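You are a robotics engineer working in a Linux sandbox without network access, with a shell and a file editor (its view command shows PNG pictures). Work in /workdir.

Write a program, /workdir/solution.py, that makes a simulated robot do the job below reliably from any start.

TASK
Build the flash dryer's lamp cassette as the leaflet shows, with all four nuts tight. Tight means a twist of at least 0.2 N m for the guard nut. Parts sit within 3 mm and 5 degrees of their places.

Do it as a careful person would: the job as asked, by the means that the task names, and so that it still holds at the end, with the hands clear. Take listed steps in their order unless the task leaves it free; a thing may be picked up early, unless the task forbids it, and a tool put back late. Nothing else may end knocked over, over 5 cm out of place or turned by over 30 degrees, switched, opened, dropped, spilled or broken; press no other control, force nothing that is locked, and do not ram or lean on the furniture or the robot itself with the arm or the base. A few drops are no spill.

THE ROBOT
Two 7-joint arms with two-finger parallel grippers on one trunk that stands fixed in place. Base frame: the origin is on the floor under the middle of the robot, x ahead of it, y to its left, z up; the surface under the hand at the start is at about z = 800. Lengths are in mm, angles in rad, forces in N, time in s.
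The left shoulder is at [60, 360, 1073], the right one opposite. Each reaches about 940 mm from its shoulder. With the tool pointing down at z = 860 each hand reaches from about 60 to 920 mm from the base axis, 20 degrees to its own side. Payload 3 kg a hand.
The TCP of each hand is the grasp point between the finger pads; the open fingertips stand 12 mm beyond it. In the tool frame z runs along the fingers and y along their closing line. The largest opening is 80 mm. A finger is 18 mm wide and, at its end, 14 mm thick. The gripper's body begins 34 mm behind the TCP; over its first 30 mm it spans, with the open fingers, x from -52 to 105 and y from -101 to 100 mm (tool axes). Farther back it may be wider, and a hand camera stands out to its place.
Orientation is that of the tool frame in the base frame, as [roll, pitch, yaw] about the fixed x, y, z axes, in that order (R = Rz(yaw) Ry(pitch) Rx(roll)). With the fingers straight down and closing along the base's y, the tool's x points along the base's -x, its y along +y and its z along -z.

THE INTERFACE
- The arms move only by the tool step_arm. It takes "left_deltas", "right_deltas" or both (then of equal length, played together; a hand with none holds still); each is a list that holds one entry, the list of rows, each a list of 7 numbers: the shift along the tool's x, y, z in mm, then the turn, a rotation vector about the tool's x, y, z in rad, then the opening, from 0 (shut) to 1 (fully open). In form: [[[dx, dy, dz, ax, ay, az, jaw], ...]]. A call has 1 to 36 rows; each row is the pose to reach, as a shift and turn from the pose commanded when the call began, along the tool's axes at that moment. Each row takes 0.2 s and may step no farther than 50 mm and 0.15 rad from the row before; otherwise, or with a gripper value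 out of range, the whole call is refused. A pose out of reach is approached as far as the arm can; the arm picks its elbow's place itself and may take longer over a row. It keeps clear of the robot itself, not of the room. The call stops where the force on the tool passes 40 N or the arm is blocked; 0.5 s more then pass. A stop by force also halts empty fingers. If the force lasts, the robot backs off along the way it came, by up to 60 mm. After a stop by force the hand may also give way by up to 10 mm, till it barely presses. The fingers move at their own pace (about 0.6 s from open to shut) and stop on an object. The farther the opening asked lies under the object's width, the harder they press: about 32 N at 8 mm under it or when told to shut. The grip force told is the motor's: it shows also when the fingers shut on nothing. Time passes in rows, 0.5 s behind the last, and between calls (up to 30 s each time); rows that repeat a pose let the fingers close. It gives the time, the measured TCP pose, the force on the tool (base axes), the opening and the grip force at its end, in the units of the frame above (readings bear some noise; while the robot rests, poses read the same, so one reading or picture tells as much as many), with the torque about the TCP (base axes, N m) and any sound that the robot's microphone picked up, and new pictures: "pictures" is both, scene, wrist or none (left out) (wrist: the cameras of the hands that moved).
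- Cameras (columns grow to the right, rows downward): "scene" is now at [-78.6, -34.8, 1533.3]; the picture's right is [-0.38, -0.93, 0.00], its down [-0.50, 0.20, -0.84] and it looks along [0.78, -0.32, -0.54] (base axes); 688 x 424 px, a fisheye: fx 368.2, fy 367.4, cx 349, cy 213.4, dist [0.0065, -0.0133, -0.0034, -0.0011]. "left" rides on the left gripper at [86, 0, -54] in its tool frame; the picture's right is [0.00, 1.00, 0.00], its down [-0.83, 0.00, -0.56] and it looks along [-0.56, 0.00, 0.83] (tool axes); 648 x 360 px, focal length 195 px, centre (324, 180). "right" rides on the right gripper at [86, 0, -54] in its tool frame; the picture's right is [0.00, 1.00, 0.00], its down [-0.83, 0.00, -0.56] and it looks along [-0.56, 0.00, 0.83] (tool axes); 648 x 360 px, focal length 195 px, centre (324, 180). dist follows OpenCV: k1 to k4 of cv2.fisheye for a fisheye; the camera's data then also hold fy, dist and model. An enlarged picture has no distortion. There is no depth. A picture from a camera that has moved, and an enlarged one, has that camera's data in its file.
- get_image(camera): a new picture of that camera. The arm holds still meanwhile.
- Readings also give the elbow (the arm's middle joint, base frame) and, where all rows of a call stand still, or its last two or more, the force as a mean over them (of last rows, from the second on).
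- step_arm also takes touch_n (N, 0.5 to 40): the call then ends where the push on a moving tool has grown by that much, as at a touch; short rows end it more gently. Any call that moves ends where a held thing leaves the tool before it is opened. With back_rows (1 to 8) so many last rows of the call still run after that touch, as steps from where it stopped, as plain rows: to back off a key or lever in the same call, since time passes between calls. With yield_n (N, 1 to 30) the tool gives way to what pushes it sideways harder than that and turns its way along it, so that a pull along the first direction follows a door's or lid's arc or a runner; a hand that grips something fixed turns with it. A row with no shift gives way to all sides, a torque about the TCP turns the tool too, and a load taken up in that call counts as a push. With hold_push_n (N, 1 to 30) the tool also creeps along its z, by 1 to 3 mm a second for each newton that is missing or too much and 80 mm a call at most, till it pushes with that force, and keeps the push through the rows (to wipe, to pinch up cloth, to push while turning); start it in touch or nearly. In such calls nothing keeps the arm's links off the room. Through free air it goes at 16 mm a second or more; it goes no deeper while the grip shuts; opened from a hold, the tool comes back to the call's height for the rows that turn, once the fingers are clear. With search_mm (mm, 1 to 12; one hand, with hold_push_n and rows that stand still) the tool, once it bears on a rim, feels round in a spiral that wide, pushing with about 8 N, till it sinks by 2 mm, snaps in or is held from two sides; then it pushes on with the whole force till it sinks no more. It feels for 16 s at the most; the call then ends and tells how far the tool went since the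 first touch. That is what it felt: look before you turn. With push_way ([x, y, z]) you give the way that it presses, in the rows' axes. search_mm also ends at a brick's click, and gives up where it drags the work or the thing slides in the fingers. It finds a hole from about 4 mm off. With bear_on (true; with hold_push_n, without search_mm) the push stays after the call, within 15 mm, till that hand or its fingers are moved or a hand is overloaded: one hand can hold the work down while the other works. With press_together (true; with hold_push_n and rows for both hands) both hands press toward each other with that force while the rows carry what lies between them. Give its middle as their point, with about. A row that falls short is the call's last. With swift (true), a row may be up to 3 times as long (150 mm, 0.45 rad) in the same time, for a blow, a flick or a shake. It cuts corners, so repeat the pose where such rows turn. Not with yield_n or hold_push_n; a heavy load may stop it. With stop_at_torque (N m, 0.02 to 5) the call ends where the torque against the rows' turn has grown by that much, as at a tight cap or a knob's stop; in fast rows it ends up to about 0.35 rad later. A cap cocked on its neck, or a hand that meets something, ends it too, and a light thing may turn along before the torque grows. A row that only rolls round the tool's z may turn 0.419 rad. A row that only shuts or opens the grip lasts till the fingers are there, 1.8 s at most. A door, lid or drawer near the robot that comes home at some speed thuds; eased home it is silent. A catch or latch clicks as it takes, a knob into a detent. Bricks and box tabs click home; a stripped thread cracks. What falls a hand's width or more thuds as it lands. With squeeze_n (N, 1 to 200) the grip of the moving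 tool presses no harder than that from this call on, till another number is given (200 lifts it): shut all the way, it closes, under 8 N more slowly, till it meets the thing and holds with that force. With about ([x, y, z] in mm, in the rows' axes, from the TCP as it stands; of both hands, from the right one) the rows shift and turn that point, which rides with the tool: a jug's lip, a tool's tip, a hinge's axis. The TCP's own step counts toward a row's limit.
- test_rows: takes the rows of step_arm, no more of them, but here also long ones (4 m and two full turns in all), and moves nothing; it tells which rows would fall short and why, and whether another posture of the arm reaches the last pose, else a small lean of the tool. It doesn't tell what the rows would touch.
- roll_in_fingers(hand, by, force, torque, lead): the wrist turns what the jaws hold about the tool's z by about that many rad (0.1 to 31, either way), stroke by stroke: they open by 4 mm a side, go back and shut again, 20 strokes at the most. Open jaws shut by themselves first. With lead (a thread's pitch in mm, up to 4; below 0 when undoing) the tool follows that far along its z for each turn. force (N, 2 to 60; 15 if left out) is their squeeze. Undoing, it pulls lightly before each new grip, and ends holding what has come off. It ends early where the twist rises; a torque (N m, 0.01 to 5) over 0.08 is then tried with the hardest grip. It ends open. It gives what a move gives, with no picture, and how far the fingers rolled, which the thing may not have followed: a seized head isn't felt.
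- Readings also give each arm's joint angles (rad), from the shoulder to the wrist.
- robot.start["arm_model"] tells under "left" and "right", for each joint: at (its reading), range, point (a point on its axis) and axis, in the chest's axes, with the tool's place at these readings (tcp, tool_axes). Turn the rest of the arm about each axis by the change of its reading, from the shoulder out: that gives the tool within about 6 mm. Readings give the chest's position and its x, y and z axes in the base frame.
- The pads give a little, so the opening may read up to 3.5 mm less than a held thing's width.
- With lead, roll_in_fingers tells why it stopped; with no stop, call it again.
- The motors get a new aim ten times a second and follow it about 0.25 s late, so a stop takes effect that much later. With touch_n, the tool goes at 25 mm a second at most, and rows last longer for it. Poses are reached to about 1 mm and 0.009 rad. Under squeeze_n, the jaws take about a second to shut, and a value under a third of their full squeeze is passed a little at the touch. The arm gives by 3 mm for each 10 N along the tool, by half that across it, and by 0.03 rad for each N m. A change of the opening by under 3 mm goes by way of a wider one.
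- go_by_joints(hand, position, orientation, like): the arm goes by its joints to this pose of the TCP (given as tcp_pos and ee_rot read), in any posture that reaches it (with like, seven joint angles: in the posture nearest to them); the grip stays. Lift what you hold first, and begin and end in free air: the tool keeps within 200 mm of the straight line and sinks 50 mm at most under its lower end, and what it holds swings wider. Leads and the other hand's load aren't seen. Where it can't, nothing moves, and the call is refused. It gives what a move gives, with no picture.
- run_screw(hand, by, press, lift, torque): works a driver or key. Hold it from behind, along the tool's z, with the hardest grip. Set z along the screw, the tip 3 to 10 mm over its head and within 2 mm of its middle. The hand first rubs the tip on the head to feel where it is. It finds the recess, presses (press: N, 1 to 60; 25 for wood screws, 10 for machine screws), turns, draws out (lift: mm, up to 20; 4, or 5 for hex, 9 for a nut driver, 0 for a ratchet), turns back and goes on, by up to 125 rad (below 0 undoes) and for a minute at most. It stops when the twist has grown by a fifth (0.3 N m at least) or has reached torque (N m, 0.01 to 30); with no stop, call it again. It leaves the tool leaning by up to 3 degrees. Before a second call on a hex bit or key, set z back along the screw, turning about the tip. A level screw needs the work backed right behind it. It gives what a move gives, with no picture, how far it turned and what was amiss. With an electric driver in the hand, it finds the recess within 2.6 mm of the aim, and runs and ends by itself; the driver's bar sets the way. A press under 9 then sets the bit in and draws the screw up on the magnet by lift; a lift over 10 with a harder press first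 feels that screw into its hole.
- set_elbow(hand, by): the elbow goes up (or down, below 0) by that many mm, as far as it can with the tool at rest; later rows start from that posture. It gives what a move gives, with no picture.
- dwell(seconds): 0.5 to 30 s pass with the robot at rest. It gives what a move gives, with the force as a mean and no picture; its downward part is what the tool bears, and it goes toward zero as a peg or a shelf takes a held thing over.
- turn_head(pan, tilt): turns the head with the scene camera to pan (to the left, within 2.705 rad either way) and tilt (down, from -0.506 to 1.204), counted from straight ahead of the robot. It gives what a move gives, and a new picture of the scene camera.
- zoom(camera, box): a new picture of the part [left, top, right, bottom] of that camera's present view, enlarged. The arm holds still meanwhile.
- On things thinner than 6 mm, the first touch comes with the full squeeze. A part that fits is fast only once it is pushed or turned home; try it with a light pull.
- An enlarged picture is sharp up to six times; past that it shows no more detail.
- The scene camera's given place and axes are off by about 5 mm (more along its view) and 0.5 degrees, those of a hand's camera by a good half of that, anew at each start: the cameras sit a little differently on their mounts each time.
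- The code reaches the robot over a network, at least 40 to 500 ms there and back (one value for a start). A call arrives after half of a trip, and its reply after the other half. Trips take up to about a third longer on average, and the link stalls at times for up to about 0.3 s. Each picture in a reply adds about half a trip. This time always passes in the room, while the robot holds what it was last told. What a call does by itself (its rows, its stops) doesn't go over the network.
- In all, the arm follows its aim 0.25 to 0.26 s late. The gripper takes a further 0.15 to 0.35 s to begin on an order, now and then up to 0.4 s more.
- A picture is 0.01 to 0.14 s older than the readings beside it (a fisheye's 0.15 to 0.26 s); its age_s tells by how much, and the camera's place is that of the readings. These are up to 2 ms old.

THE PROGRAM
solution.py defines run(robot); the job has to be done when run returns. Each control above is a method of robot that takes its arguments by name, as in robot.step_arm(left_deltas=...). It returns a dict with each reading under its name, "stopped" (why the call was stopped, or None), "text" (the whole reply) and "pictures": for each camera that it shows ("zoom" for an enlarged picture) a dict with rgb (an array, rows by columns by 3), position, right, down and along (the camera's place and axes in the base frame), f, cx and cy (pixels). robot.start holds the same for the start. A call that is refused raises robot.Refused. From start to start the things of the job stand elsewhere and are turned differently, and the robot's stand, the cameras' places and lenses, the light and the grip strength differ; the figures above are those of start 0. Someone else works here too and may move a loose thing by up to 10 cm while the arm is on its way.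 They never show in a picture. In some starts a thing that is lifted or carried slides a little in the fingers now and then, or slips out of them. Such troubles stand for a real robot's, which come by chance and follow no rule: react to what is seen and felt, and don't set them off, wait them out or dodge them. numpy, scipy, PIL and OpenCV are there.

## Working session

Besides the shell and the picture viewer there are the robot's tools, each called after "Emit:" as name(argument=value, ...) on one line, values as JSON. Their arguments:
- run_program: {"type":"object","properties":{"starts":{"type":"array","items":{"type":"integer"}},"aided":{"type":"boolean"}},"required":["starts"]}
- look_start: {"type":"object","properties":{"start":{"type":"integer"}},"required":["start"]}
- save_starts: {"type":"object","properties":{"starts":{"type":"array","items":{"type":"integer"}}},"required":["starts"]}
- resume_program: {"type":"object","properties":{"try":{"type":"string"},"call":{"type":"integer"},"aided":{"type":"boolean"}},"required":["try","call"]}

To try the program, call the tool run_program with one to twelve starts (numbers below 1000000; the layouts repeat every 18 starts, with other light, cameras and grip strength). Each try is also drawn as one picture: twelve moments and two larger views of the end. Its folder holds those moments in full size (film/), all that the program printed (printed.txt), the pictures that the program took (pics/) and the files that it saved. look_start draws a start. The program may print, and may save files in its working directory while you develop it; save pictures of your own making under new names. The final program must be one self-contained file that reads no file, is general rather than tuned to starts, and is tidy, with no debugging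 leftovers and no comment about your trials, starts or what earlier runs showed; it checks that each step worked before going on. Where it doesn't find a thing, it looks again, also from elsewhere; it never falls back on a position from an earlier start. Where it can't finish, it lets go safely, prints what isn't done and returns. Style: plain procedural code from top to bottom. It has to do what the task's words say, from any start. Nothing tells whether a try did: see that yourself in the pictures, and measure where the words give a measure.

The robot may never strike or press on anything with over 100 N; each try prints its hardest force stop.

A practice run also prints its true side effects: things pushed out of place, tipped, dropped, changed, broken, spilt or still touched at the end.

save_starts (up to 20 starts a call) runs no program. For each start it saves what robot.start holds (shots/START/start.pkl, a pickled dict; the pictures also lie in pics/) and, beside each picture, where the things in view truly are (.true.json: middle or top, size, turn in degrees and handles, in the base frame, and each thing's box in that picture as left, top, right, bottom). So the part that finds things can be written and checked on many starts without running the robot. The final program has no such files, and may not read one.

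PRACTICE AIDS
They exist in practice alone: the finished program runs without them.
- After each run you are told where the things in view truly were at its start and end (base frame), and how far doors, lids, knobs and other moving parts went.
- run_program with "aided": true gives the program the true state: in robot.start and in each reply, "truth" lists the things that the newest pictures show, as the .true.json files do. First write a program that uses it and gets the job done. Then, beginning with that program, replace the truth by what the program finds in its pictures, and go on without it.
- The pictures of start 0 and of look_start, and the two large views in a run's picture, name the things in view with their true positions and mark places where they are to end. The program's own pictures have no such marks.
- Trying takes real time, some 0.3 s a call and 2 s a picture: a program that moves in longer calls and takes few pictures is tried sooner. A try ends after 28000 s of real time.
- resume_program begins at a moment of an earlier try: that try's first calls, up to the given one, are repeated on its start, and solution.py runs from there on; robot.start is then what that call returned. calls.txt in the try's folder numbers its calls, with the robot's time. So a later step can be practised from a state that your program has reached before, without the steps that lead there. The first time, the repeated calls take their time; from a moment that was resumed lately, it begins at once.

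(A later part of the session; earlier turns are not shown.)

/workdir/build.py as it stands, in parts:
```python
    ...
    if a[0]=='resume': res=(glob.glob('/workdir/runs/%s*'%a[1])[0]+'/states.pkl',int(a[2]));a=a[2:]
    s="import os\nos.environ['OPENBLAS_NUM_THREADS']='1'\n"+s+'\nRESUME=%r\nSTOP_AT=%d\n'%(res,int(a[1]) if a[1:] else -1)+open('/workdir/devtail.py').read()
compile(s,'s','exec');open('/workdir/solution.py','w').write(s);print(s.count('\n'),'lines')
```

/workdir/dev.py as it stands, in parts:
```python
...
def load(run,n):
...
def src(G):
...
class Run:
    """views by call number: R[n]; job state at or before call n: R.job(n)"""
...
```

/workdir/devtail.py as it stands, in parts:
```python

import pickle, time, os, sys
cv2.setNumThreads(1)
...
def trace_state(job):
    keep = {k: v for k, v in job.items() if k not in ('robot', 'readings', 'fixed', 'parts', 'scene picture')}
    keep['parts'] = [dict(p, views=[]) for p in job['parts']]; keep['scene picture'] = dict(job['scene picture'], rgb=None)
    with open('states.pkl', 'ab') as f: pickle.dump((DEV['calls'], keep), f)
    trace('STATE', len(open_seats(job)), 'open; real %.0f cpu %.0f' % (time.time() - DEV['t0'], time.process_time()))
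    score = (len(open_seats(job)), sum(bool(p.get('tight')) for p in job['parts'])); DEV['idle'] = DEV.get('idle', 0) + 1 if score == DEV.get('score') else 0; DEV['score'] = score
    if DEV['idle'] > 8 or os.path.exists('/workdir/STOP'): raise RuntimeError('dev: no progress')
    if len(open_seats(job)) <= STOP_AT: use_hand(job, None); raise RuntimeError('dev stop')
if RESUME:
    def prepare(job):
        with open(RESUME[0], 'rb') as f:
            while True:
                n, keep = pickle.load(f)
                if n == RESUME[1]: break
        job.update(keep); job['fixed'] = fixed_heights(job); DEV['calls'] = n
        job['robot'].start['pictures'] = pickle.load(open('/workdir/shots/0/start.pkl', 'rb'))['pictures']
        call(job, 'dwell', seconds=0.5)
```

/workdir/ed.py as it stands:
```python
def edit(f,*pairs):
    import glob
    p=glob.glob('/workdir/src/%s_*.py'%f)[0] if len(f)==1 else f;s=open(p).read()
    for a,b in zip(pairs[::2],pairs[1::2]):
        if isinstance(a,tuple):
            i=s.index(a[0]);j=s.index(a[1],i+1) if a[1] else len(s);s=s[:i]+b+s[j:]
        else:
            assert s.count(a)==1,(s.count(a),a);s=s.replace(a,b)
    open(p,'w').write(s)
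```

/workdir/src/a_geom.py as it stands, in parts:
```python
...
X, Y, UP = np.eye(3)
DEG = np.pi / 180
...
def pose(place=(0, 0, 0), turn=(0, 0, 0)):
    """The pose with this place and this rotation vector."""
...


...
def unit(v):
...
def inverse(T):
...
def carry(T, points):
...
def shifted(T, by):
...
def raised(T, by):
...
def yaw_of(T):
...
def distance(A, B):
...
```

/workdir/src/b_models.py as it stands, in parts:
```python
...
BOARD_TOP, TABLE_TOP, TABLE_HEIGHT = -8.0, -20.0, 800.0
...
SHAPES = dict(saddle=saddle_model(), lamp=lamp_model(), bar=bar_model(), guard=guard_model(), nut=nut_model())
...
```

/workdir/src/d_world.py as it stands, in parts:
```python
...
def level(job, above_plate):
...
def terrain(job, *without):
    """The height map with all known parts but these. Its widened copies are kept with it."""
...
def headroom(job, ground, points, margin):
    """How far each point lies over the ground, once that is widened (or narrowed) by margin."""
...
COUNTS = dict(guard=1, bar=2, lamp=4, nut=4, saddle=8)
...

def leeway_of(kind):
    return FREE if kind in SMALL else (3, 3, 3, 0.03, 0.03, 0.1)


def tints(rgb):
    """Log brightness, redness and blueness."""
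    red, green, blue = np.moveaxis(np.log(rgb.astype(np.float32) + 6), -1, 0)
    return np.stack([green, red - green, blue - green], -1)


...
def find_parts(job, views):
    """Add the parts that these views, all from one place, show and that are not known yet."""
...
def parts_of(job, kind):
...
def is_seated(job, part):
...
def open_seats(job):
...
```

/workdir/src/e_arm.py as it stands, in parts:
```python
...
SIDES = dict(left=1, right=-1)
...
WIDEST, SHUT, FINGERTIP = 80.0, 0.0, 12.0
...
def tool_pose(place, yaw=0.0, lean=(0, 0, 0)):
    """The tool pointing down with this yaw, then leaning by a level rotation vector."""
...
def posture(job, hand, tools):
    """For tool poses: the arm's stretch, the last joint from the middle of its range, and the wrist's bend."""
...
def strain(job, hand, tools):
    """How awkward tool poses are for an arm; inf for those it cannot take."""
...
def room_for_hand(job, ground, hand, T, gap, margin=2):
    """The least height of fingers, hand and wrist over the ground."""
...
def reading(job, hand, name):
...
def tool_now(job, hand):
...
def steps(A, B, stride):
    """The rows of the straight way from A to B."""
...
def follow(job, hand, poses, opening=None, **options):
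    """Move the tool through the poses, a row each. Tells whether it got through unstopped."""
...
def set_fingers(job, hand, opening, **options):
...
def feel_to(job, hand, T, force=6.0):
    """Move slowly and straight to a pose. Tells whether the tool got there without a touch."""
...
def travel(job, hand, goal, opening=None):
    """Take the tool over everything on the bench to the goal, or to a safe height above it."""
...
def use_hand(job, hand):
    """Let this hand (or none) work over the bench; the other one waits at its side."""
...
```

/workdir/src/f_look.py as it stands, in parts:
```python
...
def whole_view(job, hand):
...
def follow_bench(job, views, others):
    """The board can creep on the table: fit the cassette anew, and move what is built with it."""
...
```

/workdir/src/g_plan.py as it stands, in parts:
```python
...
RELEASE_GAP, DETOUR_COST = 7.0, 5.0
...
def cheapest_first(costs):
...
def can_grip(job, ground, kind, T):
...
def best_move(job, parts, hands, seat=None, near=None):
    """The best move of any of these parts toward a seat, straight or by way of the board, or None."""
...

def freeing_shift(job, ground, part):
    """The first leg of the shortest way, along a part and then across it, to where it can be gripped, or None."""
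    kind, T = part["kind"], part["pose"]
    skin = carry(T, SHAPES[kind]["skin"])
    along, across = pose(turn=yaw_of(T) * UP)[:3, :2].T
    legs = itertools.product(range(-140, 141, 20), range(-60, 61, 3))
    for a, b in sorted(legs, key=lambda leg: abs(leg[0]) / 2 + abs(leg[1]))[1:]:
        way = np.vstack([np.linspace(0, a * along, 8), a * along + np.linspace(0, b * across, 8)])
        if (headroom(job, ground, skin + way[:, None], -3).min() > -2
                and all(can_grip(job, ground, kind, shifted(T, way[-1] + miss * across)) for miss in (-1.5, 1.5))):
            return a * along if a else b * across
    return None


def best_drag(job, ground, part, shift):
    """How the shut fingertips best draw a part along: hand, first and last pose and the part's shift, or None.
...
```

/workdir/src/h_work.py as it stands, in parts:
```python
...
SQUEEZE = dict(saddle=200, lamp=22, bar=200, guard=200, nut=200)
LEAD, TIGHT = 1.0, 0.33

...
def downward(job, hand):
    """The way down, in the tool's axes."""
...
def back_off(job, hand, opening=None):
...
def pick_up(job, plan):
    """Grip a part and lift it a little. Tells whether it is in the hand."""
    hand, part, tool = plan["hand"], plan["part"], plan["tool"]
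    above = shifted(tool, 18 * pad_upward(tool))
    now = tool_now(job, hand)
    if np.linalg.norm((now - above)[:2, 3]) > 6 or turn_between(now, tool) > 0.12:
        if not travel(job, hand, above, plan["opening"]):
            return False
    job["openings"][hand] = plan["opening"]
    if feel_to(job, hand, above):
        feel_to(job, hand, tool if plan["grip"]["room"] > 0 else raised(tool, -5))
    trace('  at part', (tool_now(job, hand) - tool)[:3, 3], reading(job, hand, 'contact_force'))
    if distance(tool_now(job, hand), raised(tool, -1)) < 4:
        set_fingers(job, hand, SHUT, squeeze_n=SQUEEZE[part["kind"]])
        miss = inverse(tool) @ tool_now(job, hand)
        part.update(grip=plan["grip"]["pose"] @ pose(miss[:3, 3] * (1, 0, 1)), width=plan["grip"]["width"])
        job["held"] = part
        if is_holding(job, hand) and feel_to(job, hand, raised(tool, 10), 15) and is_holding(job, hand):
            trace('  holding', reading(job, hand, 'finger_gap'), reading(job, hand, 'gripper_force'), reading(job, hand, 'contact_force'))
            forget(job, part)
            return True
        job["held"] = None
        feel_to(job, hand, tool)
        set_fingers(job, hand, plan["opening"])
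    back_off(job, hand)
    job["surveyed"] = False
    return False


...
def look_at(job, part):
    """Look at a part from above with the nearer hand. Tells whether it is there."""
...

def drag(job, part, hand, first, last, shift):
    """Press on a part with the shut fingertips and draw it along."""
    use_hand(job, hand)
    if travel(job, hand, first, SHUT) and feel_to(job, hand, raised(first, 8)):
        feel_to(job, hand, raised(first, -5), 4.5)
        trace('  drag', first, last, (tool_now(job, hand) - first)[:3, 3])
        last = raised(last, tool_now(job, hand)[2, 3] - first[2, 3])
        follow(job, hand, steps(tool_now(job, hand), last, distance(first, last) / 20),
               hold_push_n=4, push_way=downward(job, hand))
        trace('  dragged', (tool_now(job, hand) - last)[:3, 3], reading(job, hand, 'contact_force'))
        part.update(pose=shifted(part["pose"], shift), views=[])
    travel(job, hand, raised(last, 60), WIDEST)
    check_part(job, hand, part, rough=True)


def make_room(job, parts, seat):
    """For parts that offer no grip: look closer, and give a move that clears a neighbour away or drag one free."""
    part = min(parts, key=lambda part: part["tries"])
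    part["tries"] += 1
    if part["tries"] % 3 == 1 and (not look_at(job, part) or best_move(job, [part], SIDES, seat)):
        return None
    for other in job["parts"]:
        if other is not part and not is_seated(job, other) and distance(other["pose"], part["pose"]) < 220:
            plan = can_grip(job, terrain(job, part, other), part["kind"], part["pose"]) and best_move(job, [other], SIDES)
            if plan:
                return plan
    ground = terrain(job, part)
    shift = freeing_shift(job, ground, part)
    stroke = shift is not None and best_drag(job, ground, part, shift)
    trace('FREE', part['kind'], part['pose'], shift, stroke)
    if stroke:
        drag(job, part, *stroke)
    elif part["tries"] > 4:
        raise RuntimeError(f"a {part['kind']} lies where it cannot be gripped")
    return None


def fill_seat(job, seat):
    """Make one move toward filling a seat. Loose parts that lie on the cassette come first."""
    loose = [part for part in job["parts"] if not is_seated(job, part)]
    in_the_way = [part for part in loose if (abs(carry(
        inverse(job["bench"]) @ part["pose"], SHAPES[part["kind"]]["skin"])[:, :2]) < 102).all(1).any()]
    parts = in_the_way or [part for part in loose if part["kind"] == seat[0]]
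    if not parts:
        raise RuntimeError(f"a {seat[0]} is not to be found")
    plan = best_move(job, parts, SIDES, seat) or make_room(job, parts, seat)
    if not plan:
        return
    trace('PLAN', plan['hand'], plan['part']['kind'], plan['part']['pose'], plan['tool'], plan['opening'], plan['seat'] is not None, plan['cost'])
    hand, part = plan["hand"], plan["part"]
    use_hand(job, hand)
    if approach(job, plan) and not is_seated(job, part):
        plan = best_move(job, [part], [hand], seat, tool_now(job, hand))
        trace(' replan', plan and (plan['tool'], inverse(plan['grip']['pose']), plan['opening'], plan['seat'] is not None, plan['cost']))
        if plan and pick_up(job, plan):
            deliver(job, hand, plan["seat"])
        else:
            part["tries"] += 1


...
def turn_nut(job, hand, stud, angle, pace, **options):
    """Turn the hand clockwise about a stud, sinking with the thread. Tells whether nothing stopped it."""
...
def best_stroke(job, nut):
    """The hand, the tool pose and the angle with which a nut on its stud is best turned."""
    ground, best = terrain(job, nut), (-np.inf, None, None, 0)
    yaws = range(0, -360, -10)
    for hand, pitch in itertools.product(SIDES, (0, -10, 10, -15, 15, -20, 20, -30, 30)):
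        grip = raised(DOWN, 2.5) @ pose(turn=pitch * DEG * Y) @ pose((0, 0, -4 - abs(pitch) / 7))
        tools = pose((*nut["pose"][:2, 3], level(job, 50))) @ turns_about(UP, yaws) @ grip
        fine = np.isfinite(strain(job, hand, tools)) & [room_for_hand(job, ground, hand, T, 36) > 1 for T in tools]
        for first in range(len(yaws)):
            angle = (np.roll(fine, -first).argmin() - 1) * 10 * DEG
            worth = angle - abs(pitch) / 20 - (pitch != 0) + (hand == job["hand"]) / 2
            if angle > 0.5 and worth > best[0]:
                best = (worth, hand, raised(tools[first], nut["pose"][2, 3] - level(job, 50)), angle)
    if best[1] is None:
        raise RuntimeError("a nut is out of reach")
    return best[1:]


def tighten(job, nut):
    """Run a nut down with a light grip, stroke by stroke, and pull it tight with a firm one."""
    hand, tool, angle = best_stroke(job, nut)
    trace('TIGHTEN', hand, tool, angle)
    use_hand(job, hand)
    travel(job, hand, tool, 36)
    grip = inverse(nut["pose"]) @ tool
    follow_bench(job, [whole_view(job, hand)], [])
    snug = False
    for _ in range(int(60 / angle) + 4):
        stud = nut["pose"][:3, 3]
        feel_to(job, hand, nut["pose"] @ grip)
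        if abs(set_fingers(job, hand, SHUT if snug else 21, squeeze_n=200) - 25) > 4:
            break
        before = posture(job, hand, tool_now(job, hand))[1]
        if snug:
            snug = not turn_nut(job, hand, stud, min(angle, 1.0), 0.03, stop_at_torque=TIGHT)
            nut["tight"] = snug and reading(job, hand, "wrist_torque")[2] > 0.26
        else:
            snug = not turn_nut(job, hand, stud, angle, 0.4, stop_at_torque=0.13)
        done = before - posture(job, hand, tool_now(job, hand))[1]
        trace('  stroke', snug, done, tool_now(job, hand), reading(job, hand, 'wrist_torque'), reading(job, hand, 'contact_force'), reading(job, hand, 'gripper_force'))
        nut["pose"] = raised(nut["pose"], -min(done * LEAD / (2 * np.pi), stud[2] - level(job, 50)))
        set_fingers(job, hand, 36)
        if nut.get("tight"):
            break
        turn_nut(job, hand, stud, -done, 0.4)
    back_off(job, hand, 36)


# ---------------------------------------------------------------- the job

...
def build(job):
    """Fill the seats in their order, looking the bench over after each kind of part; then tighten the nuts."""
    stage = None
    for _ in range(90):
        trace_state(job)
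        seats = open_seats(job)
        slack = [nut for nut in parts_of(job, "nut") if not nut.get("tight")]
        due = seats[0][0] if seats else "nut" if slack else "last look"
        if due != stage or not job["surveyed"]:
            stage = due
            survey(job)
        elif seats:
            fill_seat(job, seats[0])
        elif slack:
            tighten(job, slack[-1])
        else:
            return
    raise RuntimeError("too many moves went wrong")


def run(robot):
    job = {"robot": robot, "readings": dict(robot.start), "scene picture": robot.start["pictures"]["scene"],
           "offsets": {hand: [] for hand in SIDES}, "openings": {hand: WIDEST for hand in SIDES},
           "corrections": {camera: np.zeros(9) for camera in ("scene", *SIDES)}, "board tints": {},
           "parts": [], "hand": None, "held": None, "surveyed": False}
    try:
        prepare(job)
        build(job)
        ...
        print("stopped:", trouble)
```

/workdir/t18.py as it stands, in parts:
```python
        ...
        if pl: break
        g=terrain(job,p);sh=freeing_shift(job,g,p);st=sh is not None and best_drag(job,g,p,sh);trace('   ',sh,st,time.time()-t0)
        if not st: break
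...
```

```bash
cd /workdir
python3 - <<'E'
from ed import edit
edit('g',('def freeing_shift',None),'''def freeing_shift(job, ground, lamp):
    """The first leg of the shortest way, along a lamp and then across it, to where it can be gripped, or None."""
    skin = carry(lamp["pose"], SHAPES["lamp"]["skin"])
    along, across = pose(turn=yaw_of(lamp["pose"]) * UP)[:3, :2].T
    legs = itertools.product(range(-140, 141, 20), range(-60, 61, 3))
    for a, b in sorted(legs, key=lambda leg: abs(leg[0]) / 2 + abs(leg[1]))[1:]:
        way = np.vstack([np.linspace(0, a * along, 8), a * along + np.linspace(0, b * across, 8)])
        ends = [shifted(lamp["pose"], way[-1] + miss * across) for miss in (-2, 0, 2)]
        if (headroom(job, ground, skin + way[:, None], -3).min() > -2
                and all(can_grip(job, ground, "lamp", T) for T in ends)):
            return a * along if a else b * across
    return None


def best_nudge(job, ground, lamp, shift):
    """How the shut fingers best shift a lamp, or None: they push it lengthwise, or roll it under their tips.

    A rolling lamp goes half as far as the tips, and no farther than these are wide.
    """
    way, axis, middle = unit(shift), lamp["pose"][:3, 0], lamp["pose"][:3, 3]
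    rolls = abs(way @ axis) < 0.5
    lengths = np.minimum((4, 7, 10, 14) if rolls else (20, 40, 70), np.linalg.norm(shift))
    nudges = []
    for hand, yaw, lean, aside, length in itertools.product(SIDES, (-90, 90), range(-45, 46, 3), (0, -1, 1), lengths):
        T = tool_pose(middle, yaw_of(lamp["pose"]) + yaw * DEG, lean * DEG * axis)
        if rolls:
            T = T @ pose((0, 40 * aside, -FINGERTIP - 6.5))
            run_up = run_out = length / 2 * T[:3, 0] * np.sign(T[:3, 0] @ way)
        else:
            T = shifted(T @ pose((0, 0, -FINGERTIP - 1)), 4 * aside * np.cross(axis, UP) - 114.5 * way)
            run_up, run_out = 6 * way, 0
        ends = np.array([shifted(T, -run_up), shifted(T, length * way + run_out)])
        cost = strain(job, hand, ends).mean() + 2 * abs(aside) - length / 2
        nudges.append(dict(hand=hand, ends=ends, shift=length * way, rolls=rolls, cost=cost))
    for k in cheapest_first([nudge["cost"] for nudge in nudges]):
        hand, (first, last) = nudges[k]["hand"], nudges[k]["ends"]
        if all(room_for_hand(job, ground, hand, T, SHUT) > 1 for T in (first, *steps(first, last, 8))):
            return nudges[k]
    return None
''')
edit('h',('def drag','def make_room'),'''def nudge_lamp(job, lamp, nudge):
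    """Push or roll a lamp, and see where it has come to lie."""
    hand, (first, last) = nudge["hand"], nudge["ends"]
    use_hand(job, hand)
    if travel(job, hand, first, SHUT) and feel_to(job, hand, raised(first, 8)):
        if nudge["rolls"]:
            feel_to(job, hand, raised(first, -5), 4.5)
            now = tool_now(job, hand)
            rows = steps(now, raised(last, now[2, 3] - first[2, 3]), 1)
            follow(job, hand, rows, hold_push_n=4, push_way=downward(job, hand))
        elif feel_to(job, hand, first):
            feel_to(job, hand, last)
        trace('  nudged', (tool_now(job, hand) - last)[:3, 3], reading(job, hand, 'contact_force'))
        lamp.update(pose=shifted(lamp["pose"], nudge["shift"]), views=[])
    back_off(job, hand)
    look_at(job, lamp)


''',('def make_room','def fill_seat'),'''def make_room(job, parts, seat):
    """For parts that offer no grip: look closer, then give a move that clears a neighbour away, or shift a lamp."""
    part = min(parts, key=lambda part: part["tries"])
    kind = part["kind"]
    part["tries"] += 1
    if not look_at(job, part) or best_move(job, [part], SIDES, seat):
        return None
    for other in job["parts"]:
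        if other is not part and not is_seated(job, other) and distance(other["pose"], part["pose"]) < 220:
            plan = can_grip(job, terrain(job, part, other), kind, part["pose"]) and best_move(job, [other], SIDES)
            if plan:
                return plan
    ground = terrain(job, part)
    shift = freeing_shift(job, ground, part) if kind == "lamp" else None
    nudge = None if shift is None else best_nudge(job, ground, part, shift)
    trace('FREE', part['kind'], part['pose'], shift, nudge and list(nudge.values()))
    if nudge:
        nudge_lamp(job, part, nudge)
    elif part["tries"] > 4:
        raise RuntimeError(f"a {kind} lies where it cannot be gripped")
    return None


''','''    if distance(tool_now(job, hand), raised(tool, -1)) < 4:
''','''    if distance(tool_now(job, hand), raised(tool, -1)) < 4:
        if plan["grip"]["room"] < 0:
            follow(job, hand, [raised(tool_now(job, hand), -1.5)])
''',
'LEAD, TIGHT = 1.0, 0.33','LEAD, SNUG, TIGHT = 1.0, 0.13, 0.31\nLIGHT_GRIP, CLEAR_OF_NUT = 21.0, 36.0',
'room_for_hand(job, ground, hand, T, 36) > 1 for T in tools]','room_for_hand(job, ground, hand, T, CLEAR_OF_NUT) > 1 for T in tools]',
'        fine = np.isfinite(strain(job, hand, tools)) & [room','        fine = np.isfinite(strain(job, hand, tools))\n        fine &= [room',
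('def tighten','# ---------------------------------------------------------------- the job'),'''def pull_tight(job, hand, stud, angle):
    """Turn the gripped nut in small steps till the twist at the wrist stays high. Tells whether it does."""
    twists = [0, 0]
    for _ in range(int(angle / 0.07)):
        turn_nut(job, hand, stud, 0.07, 0.04)
        twists.append(reading(job, hand, "wrist_torque")[2])
        if np.mean(twists[-3:]) > TIGHT:
            break
    trace('  twists', twists[2:])
    return np.mean(twists[-3:]) > TIGHT


def tighten(job, nut):
    """Run a nut down with a light grip, stroke by stroke, and pull it tight with a firm one."""
    hand, tool, angle = best_stroke(job, nut)
    trace('TIGHTEN', hand, tool, angle)
    use_hand(job, hand)
    travel(job, hand, tool, CLEAR_OF_NUT)
    grip = inverse(nut["pose"]) @ tool
    follow_bench(job, [whole_view(job, hand)], [])
    snug = False
    for _ in range(int(60 / angle) + 4):
        stud = nut["pose"][:3, 3]
        feel_to(job, hand, nut["pose"] @ grip)
        gripped = set_fingers(job, hand, SHUT if snug else LIGHT_GRIP, squeeze_n=200) > LIGHT_GRIP + 1.5
        before = posture(job, hand, tool_now(job, hand))[1]
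        if gripped and snug:
            snug = nut["tight"] = pull_tight(job, hand, stud, min(angle, 1.2))
        elif gripped:
            snug = not turn_nut(job, hand, stud, angle, 0.4, stop_at_torque=SNUG)
        done = before - posture(job, hand, tool_now(job, hand))[1]
        trace('  stroke', snug, done, tool_now(job, hand), reading(job, hand, 'wrist_torque'), reading(job, hand, 'contact_force'), reading(job, hand, 'gripper_force'))
        nut["pose"] = raised(nut["pose"], -min(done * LEAD / (2 * np.pi), stud[2] - level(job, 50)))
        set_fingers(job, hand, CLEAR_OF_NUT)
        if nut.get("tight") or not gripped:
            break
        turn_nut(job, hand, stud, -done, 0.4)
    back_off(job, hand)
    job["surveyed"] = nut.get("tight")


''',('def run(robot)',None),'''def withdraw(job):
    """Lower what is still held till it bears on something, let go, and take the hand away."""
    hand = job["hand"]
    if job["held"]:
        feel_to(job, hand, raised(tool_now(job, hand), TABLE_HEIGHT - tool_now(job, hand)[2, 3]))
        job["held"] = None
    if hand:
        set_fingers(job, hand, min(reading(job, hand, "finger_gap") + RELEASE_GAP, WIDEST))
    use_hand(job, None)


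def report(job):
    """Print what is not done."""
    due = [kind for kind, _ in open_seats(job)]
    for kind in dict.fromkeys(due):
        print(f"not done: {due.count(kind)} {kind}(s) not in place")
    tight = sum(1 for nut in parts_of(job, "nut") if nut.get("tight"))
    print(f"{tight} of {COUNTS['nut']} nuts are tight")


def run(robot):
    job = {"robot": robot, "readings": dict(robot.start), "scene picture": robot.start["pictures"]["scene"],
           "offsets": {hand: [] for hand in SIDES}, "openings": {hand: WIDEST for hand in SIDES},
           "corrections": {camera: np.zeros(9) for camera in ("scene", *SIDES)}, "board tints": {},
           "parts": [], "hand": None, "held": None, "surveyed": False, "searches": 0}
    for step in (build, withdraw):
        try:
            step(job)
        except (RuntimeError, robot.Refused) as trouble:
            print("stopped:", trouble)
    report(job)
''','''    stage = None
''','''    prepare(job)
    stage = None
''','''    if not parts:
        raise RuntimeError(f"a {seat[0]} is not to be found")
''','''    if not parts:
        if job["searches"] == 3:
            raise RuntimeError(f"a {seat[0]} is not to be found")
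        job.update(searches=job["searches"] + 1, surveyed=False)
        return
''')
edit('d',('def leeway_of','def tints'),'')
edit('t18.py',"best_drag(job,g,p,sh);trace('   ',sh,st,","best_nudge(job,g,p,sh);trace('   ',sh,st and list(st.values()),","st[3]","st['shift']")
edit('devtail.py',"cpu %.0f' % (time.time() - DEV['t0'], time.process_time())","cpu %.0f mem %d' % (time.time() - DEV['t0'], time.process_time(), resource.getrusage(0).ru_maxrss / 1e3)","import pickle,","import resource, pickle,")
E
python3 t18.py; OPENBLAS_NUM_THREADS=1 python3 t22.py "[(6.2,4.9,1,3,0)]"
cat > t24.py <<'E'
from dev import *
import resource,time,sys
src(globals());G=globals();tr=trace
def trace(*a):pass
cv2.setNumThreads(1)
for run in sys.argv[1:]:
    R=Run(G,run);job=R.job(32);t0=time.time();job['parts']=[]
    find_parts(job,[R[n] for n in range(33,40)]);tr(run,len(job['parts']),[p['pose'] for p in parts_of(job,'lamp')],time.time()-t0,resource.getrusage(0).ru_maxrss/1e3)
E
OPENBLAS_NUM_THREADS=1 python3 t24.py 017_start16 017_start4 017_start2 017_start10
```

```text
4 <867.0 -98.0 806.4 y91.0 t0.0> None 0.21
    None False 33.76
10 <867.0 266.0 806.4 y91.0 t0.0> (left <865.5 332.0 814.9 y91.0 t177.5> <-66.0 0.0 8.5 y180.0 t180.0> 27.00 True 6.77) 0.24
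12 <957.0 309.0 806.4 y-60.0 t0.0> (left <909.4 386.6 817.5 y117.8 t164.0> <-87.6 0.0 27.0 y180.0 t170.0> 17.00 False 23.13) 0.24
15 <895.0 257.0 806.4 y95.0 t0.0> (left <892.5 256.8 817.6 y95.0 t167.5> <-0.0 0.0 11.5 y180.0 t180.0> 27.00 True 4.49) 0.22
16 <950.0 244.0 806.4 y109.0 t0.0> None 0.15
    (-11.35 -3.91 0.00) (left (<942.7 241.5 823.9 y19.0 t141.0> <925.9 235.7 817.6 y19.0 t141.0>) (-9.46 -3.26 0.00) True -2.56) 1.10
16 <940.5 240.7 806.4 y109.0 t0.0> (left <908.6 326.0 817.5 y106.8 t164.0> <-87.6 0.0 27.0 y180.0 t170.0> 17.00 False 20.47) 0.21
14 <840.0 50.0 818.4 y-80.0 t0.0> (left <834.7 72.3 828.3 y99.3 t171.0> <-21.9 0.0 11.9 y180.0 t175.0> 27.00 True 3.45) 0.23
17 <836.0 103.0 818.4 y101.0 t0.0> (left <831.3 125.3 826.9 y100.8 t174.4> <-21.9 0.0 10.4 y180.0 t175.0> 27.00 True 2.09) 0.24
8 <838.0 -84.0 818.4 y87.0 t0.0> (right <836.7 -84.8 828.3 y-92.3 t171.0> <0.0 0.0 10.0 y180.0 t175.0> 27.00 True 3.29) 0.24
87
   /016_start11 249 (-0.19 -1.89 -0.07 1.74) (True True)
   s/017_start2 324 (1.59 -0.27 -0.89 0.17) (True True)
   s/017_start2 343 (0.29 0.19 -1.37 -0.19) (True True)
(6.20 4.90 1 3 0) 45 (-0.09 -0.21 -0.50 -0.05) (0.52 0.41 0.41 0.35) 24.33
017_start16 19 (<755.0 179.2 828.3 y89.8 t0.0> <717.1 179.3 828.3 y89.8 t0.0> <860.5 185.2 805.8 y89.8 t0.0> <947.2 241.8 805.8 y108.7 t0.0>) 11.51 356.66Traceback (most recent call last):
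  File "/workdir/t24.py", line 8, in <module>
    find_parts(job,[R[n] for n in range(33,40)]);tr(run,len(job['parts']),[p['pose'] for p in parts_of(job,'lamp')],time.time()-t0,resource.getrusage(0).ru_maxrss/1e3)
                    ~^^^
  File "/workdir/dev.py", line 50, in __getitem__
    G=s.G;v=dict(s.V[n],rgb=cv2.imread(s.V[n]['path'])[...,::-1].copy(),slopes={},fingers=[])
                 ~~~^^^
KeyError: 39
```

```bash
cd /workdir && ls && wc -l src/*.py && cat build.py devtail.py
```

```text
build.py
dev.py
devtail.py
ed.py
mont.py
pics
runs
shots
solution.py
src
start0
t1.py
t10.py
t11.py
t12.py
t13.py
t14.py
t15.py
t16.py
t17.py
t18.py
t19.py
t2.py
t20.py
t21.py
t22.py
t23.py
t24.py
t3.py
t4.py
t5.py
t6.py
t7.py
t8.py
t9.py
t_dims.py
tmp
x1.py
x2.py
xhead.py
  201 src/a_geom.py
  111 src/b_models.py
  204 src/c_fit.py
  326 src/d_world.py
  177 src/e_arm.py
  267 src/f_look.py
  217 src/g_plan.py
  402 src/h_work.py
 1905 total
"""build.py final | dev [STOP_AT] | resume RUN CALL [STOP_AT]"""
import sys,glob,re
s=''.join(open(f).read() for f in sorted(glob.glob('/workdir/src/*.py')))
a=sys.argv[1:]
if a[0]=='final': s=re.sub(r'(?m)^ *trace(_\w+)?\(.*\n','',s)
else:
    res=None
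    if a[0]=='resume': res=(glob.glob('/workdir/runs/%s*'%a[1])[0]+'/states.pkl',int(a[2]));a=a[2:]
    s="import os\nos.environ['OPENBLAS_NUM_THREADS']='1'\n"+s+'\nRESUME=%r\nSTOP_AT=%d\n'%(res,int(a[1]) if a[1:] else -1)+open('/workdir/devtail.py').read()
compile(s,'s','exec');open('/workdir/solution.py','w').write(s);print(s.count('\n'),'lines')


import resource, pickle, time, os, sys
cv2.setNumThreads(1)
LOG = open('log.txt', 'w'); DEV = dict(calls=0, t=0.0, t0=time.time(), views=0)
def fmt(a):
    if isinstance(a, np.ndarray) and a.shape == (4, 4):
        return '<%.1f %.1f %.1f y%.1f t%.1f>' % (*a[:3, 3], np.degrees(np.arctan2(a[1, 0], a[0, 0])), np.degrees(np.arccos(np.clip(a[2, 2], -1, 1))))
    if isinstance(a, np.ndarray) and a.shape == (): a = float(a)
    if isinstance(a, (float, np.floating)): return '%.2f' % a if abs(a) < 100 else '%.0f' % a
    if isinstance(a, (tuple, list, np.ndarray)): return '(' + ' '.join(fmt(x) for x in a) + ')'
    return str(a)
def trace(*a): print('%d %.0f' % (DEV['calls'], DEV['t']), *[fmt(x) for x in a], file=LOG, flush=True)
USUAL = ('tcp_pos', 'ee_rot', 'contact_force', 'wrist_torque', 'finger_gap', 'gripper_force', 'joint angles', 'elbow', 'mean force', 'chest', 'head pan', 'joints allow', 'picture')
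def trace_call(job, control, arguments, reply):
    DEV['calls'] += 1; DEV['t'] = reply.get('t', DEV['t'])
    if reply.get('truth'): DEV['truth'] = reply['truth']
    odd = [l[:150] for l in reply['text'].split('\n') if l and not l.startswith('t:') and not any(u in l[:45] for u in USUAL)]
    odd = ['touch' + l[14:17] if 'changed by as much as was asked' in l else l for l in odd]
    if odd and control != 'zoom': trace('    !', control, *odd)
def trace_view(job, camera, view):
    v = {k: x for k, x in corrected(view, job['corrections'][camera]).items() if k not in ('rgb', 'slopes', 'fingers')}
    v.update(camera=camera, call=DEV['calls'], gap=job['readings'].get(camera + '_finger_gap'), sum=int(view['rgb'].sum()), truth=DEV.pop('truth', None))
    with open('views.pkl', 'ab') as f: pickle.dump(v, f)
def trace_state(job):
    keep = {k: v for k, v in job.items() if k not in ('robot', 'readings', 'fixed', 'parts', 'scene picture')}
    keep['parts'] = [dict(p, views=[]) for p in job['parts']]; keep['scene picture'] = dict(job['scene picture'], rgb=None)
    with open('states.pkl', 'ab') as f: pickle.dump((DEV['calls'], keep), f)
    trace('STATE', len(open_seats(job)), 'open; real %.0f cpu %.0f mem %d' % (time.time() - DEV['t0'], time.process_time(), resource.getrusage(0).ru_maxrss / 1e3))
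    score = (len(open_seats(job)), sum(bool(p.get('tight')) for p in job['parts'])); DEV['idle'] = DEV.get('idle', 0) + 1 if score == DEV.get('score') else 0; DEV['score'] = score
    if DEV['idle'] > 8 or os.path.exists('/workdir/STOP'): raise RuntimeError('dev: no progress')
    if len(open_seats(job)) <= STOP_AT: use_hand(job, None); raise RuntimeError('dev stop')
if RESUME:
    def prepare(job):
        with open(RESUME[0], 'rb') as f:
            while True:
                n, keep = pickle.load(f)
                if n == RESUME[1]: break
        job.update(keep); job['fixed'] = fixed_heights(job); DEV['calls'] = n
        job['robot'].start['pictures'] = pickle.load(open('/workdir/shots/0/start.pkl', 'rb'))['pictures']
        call(job, 'dwell', seconds=0.5)
```

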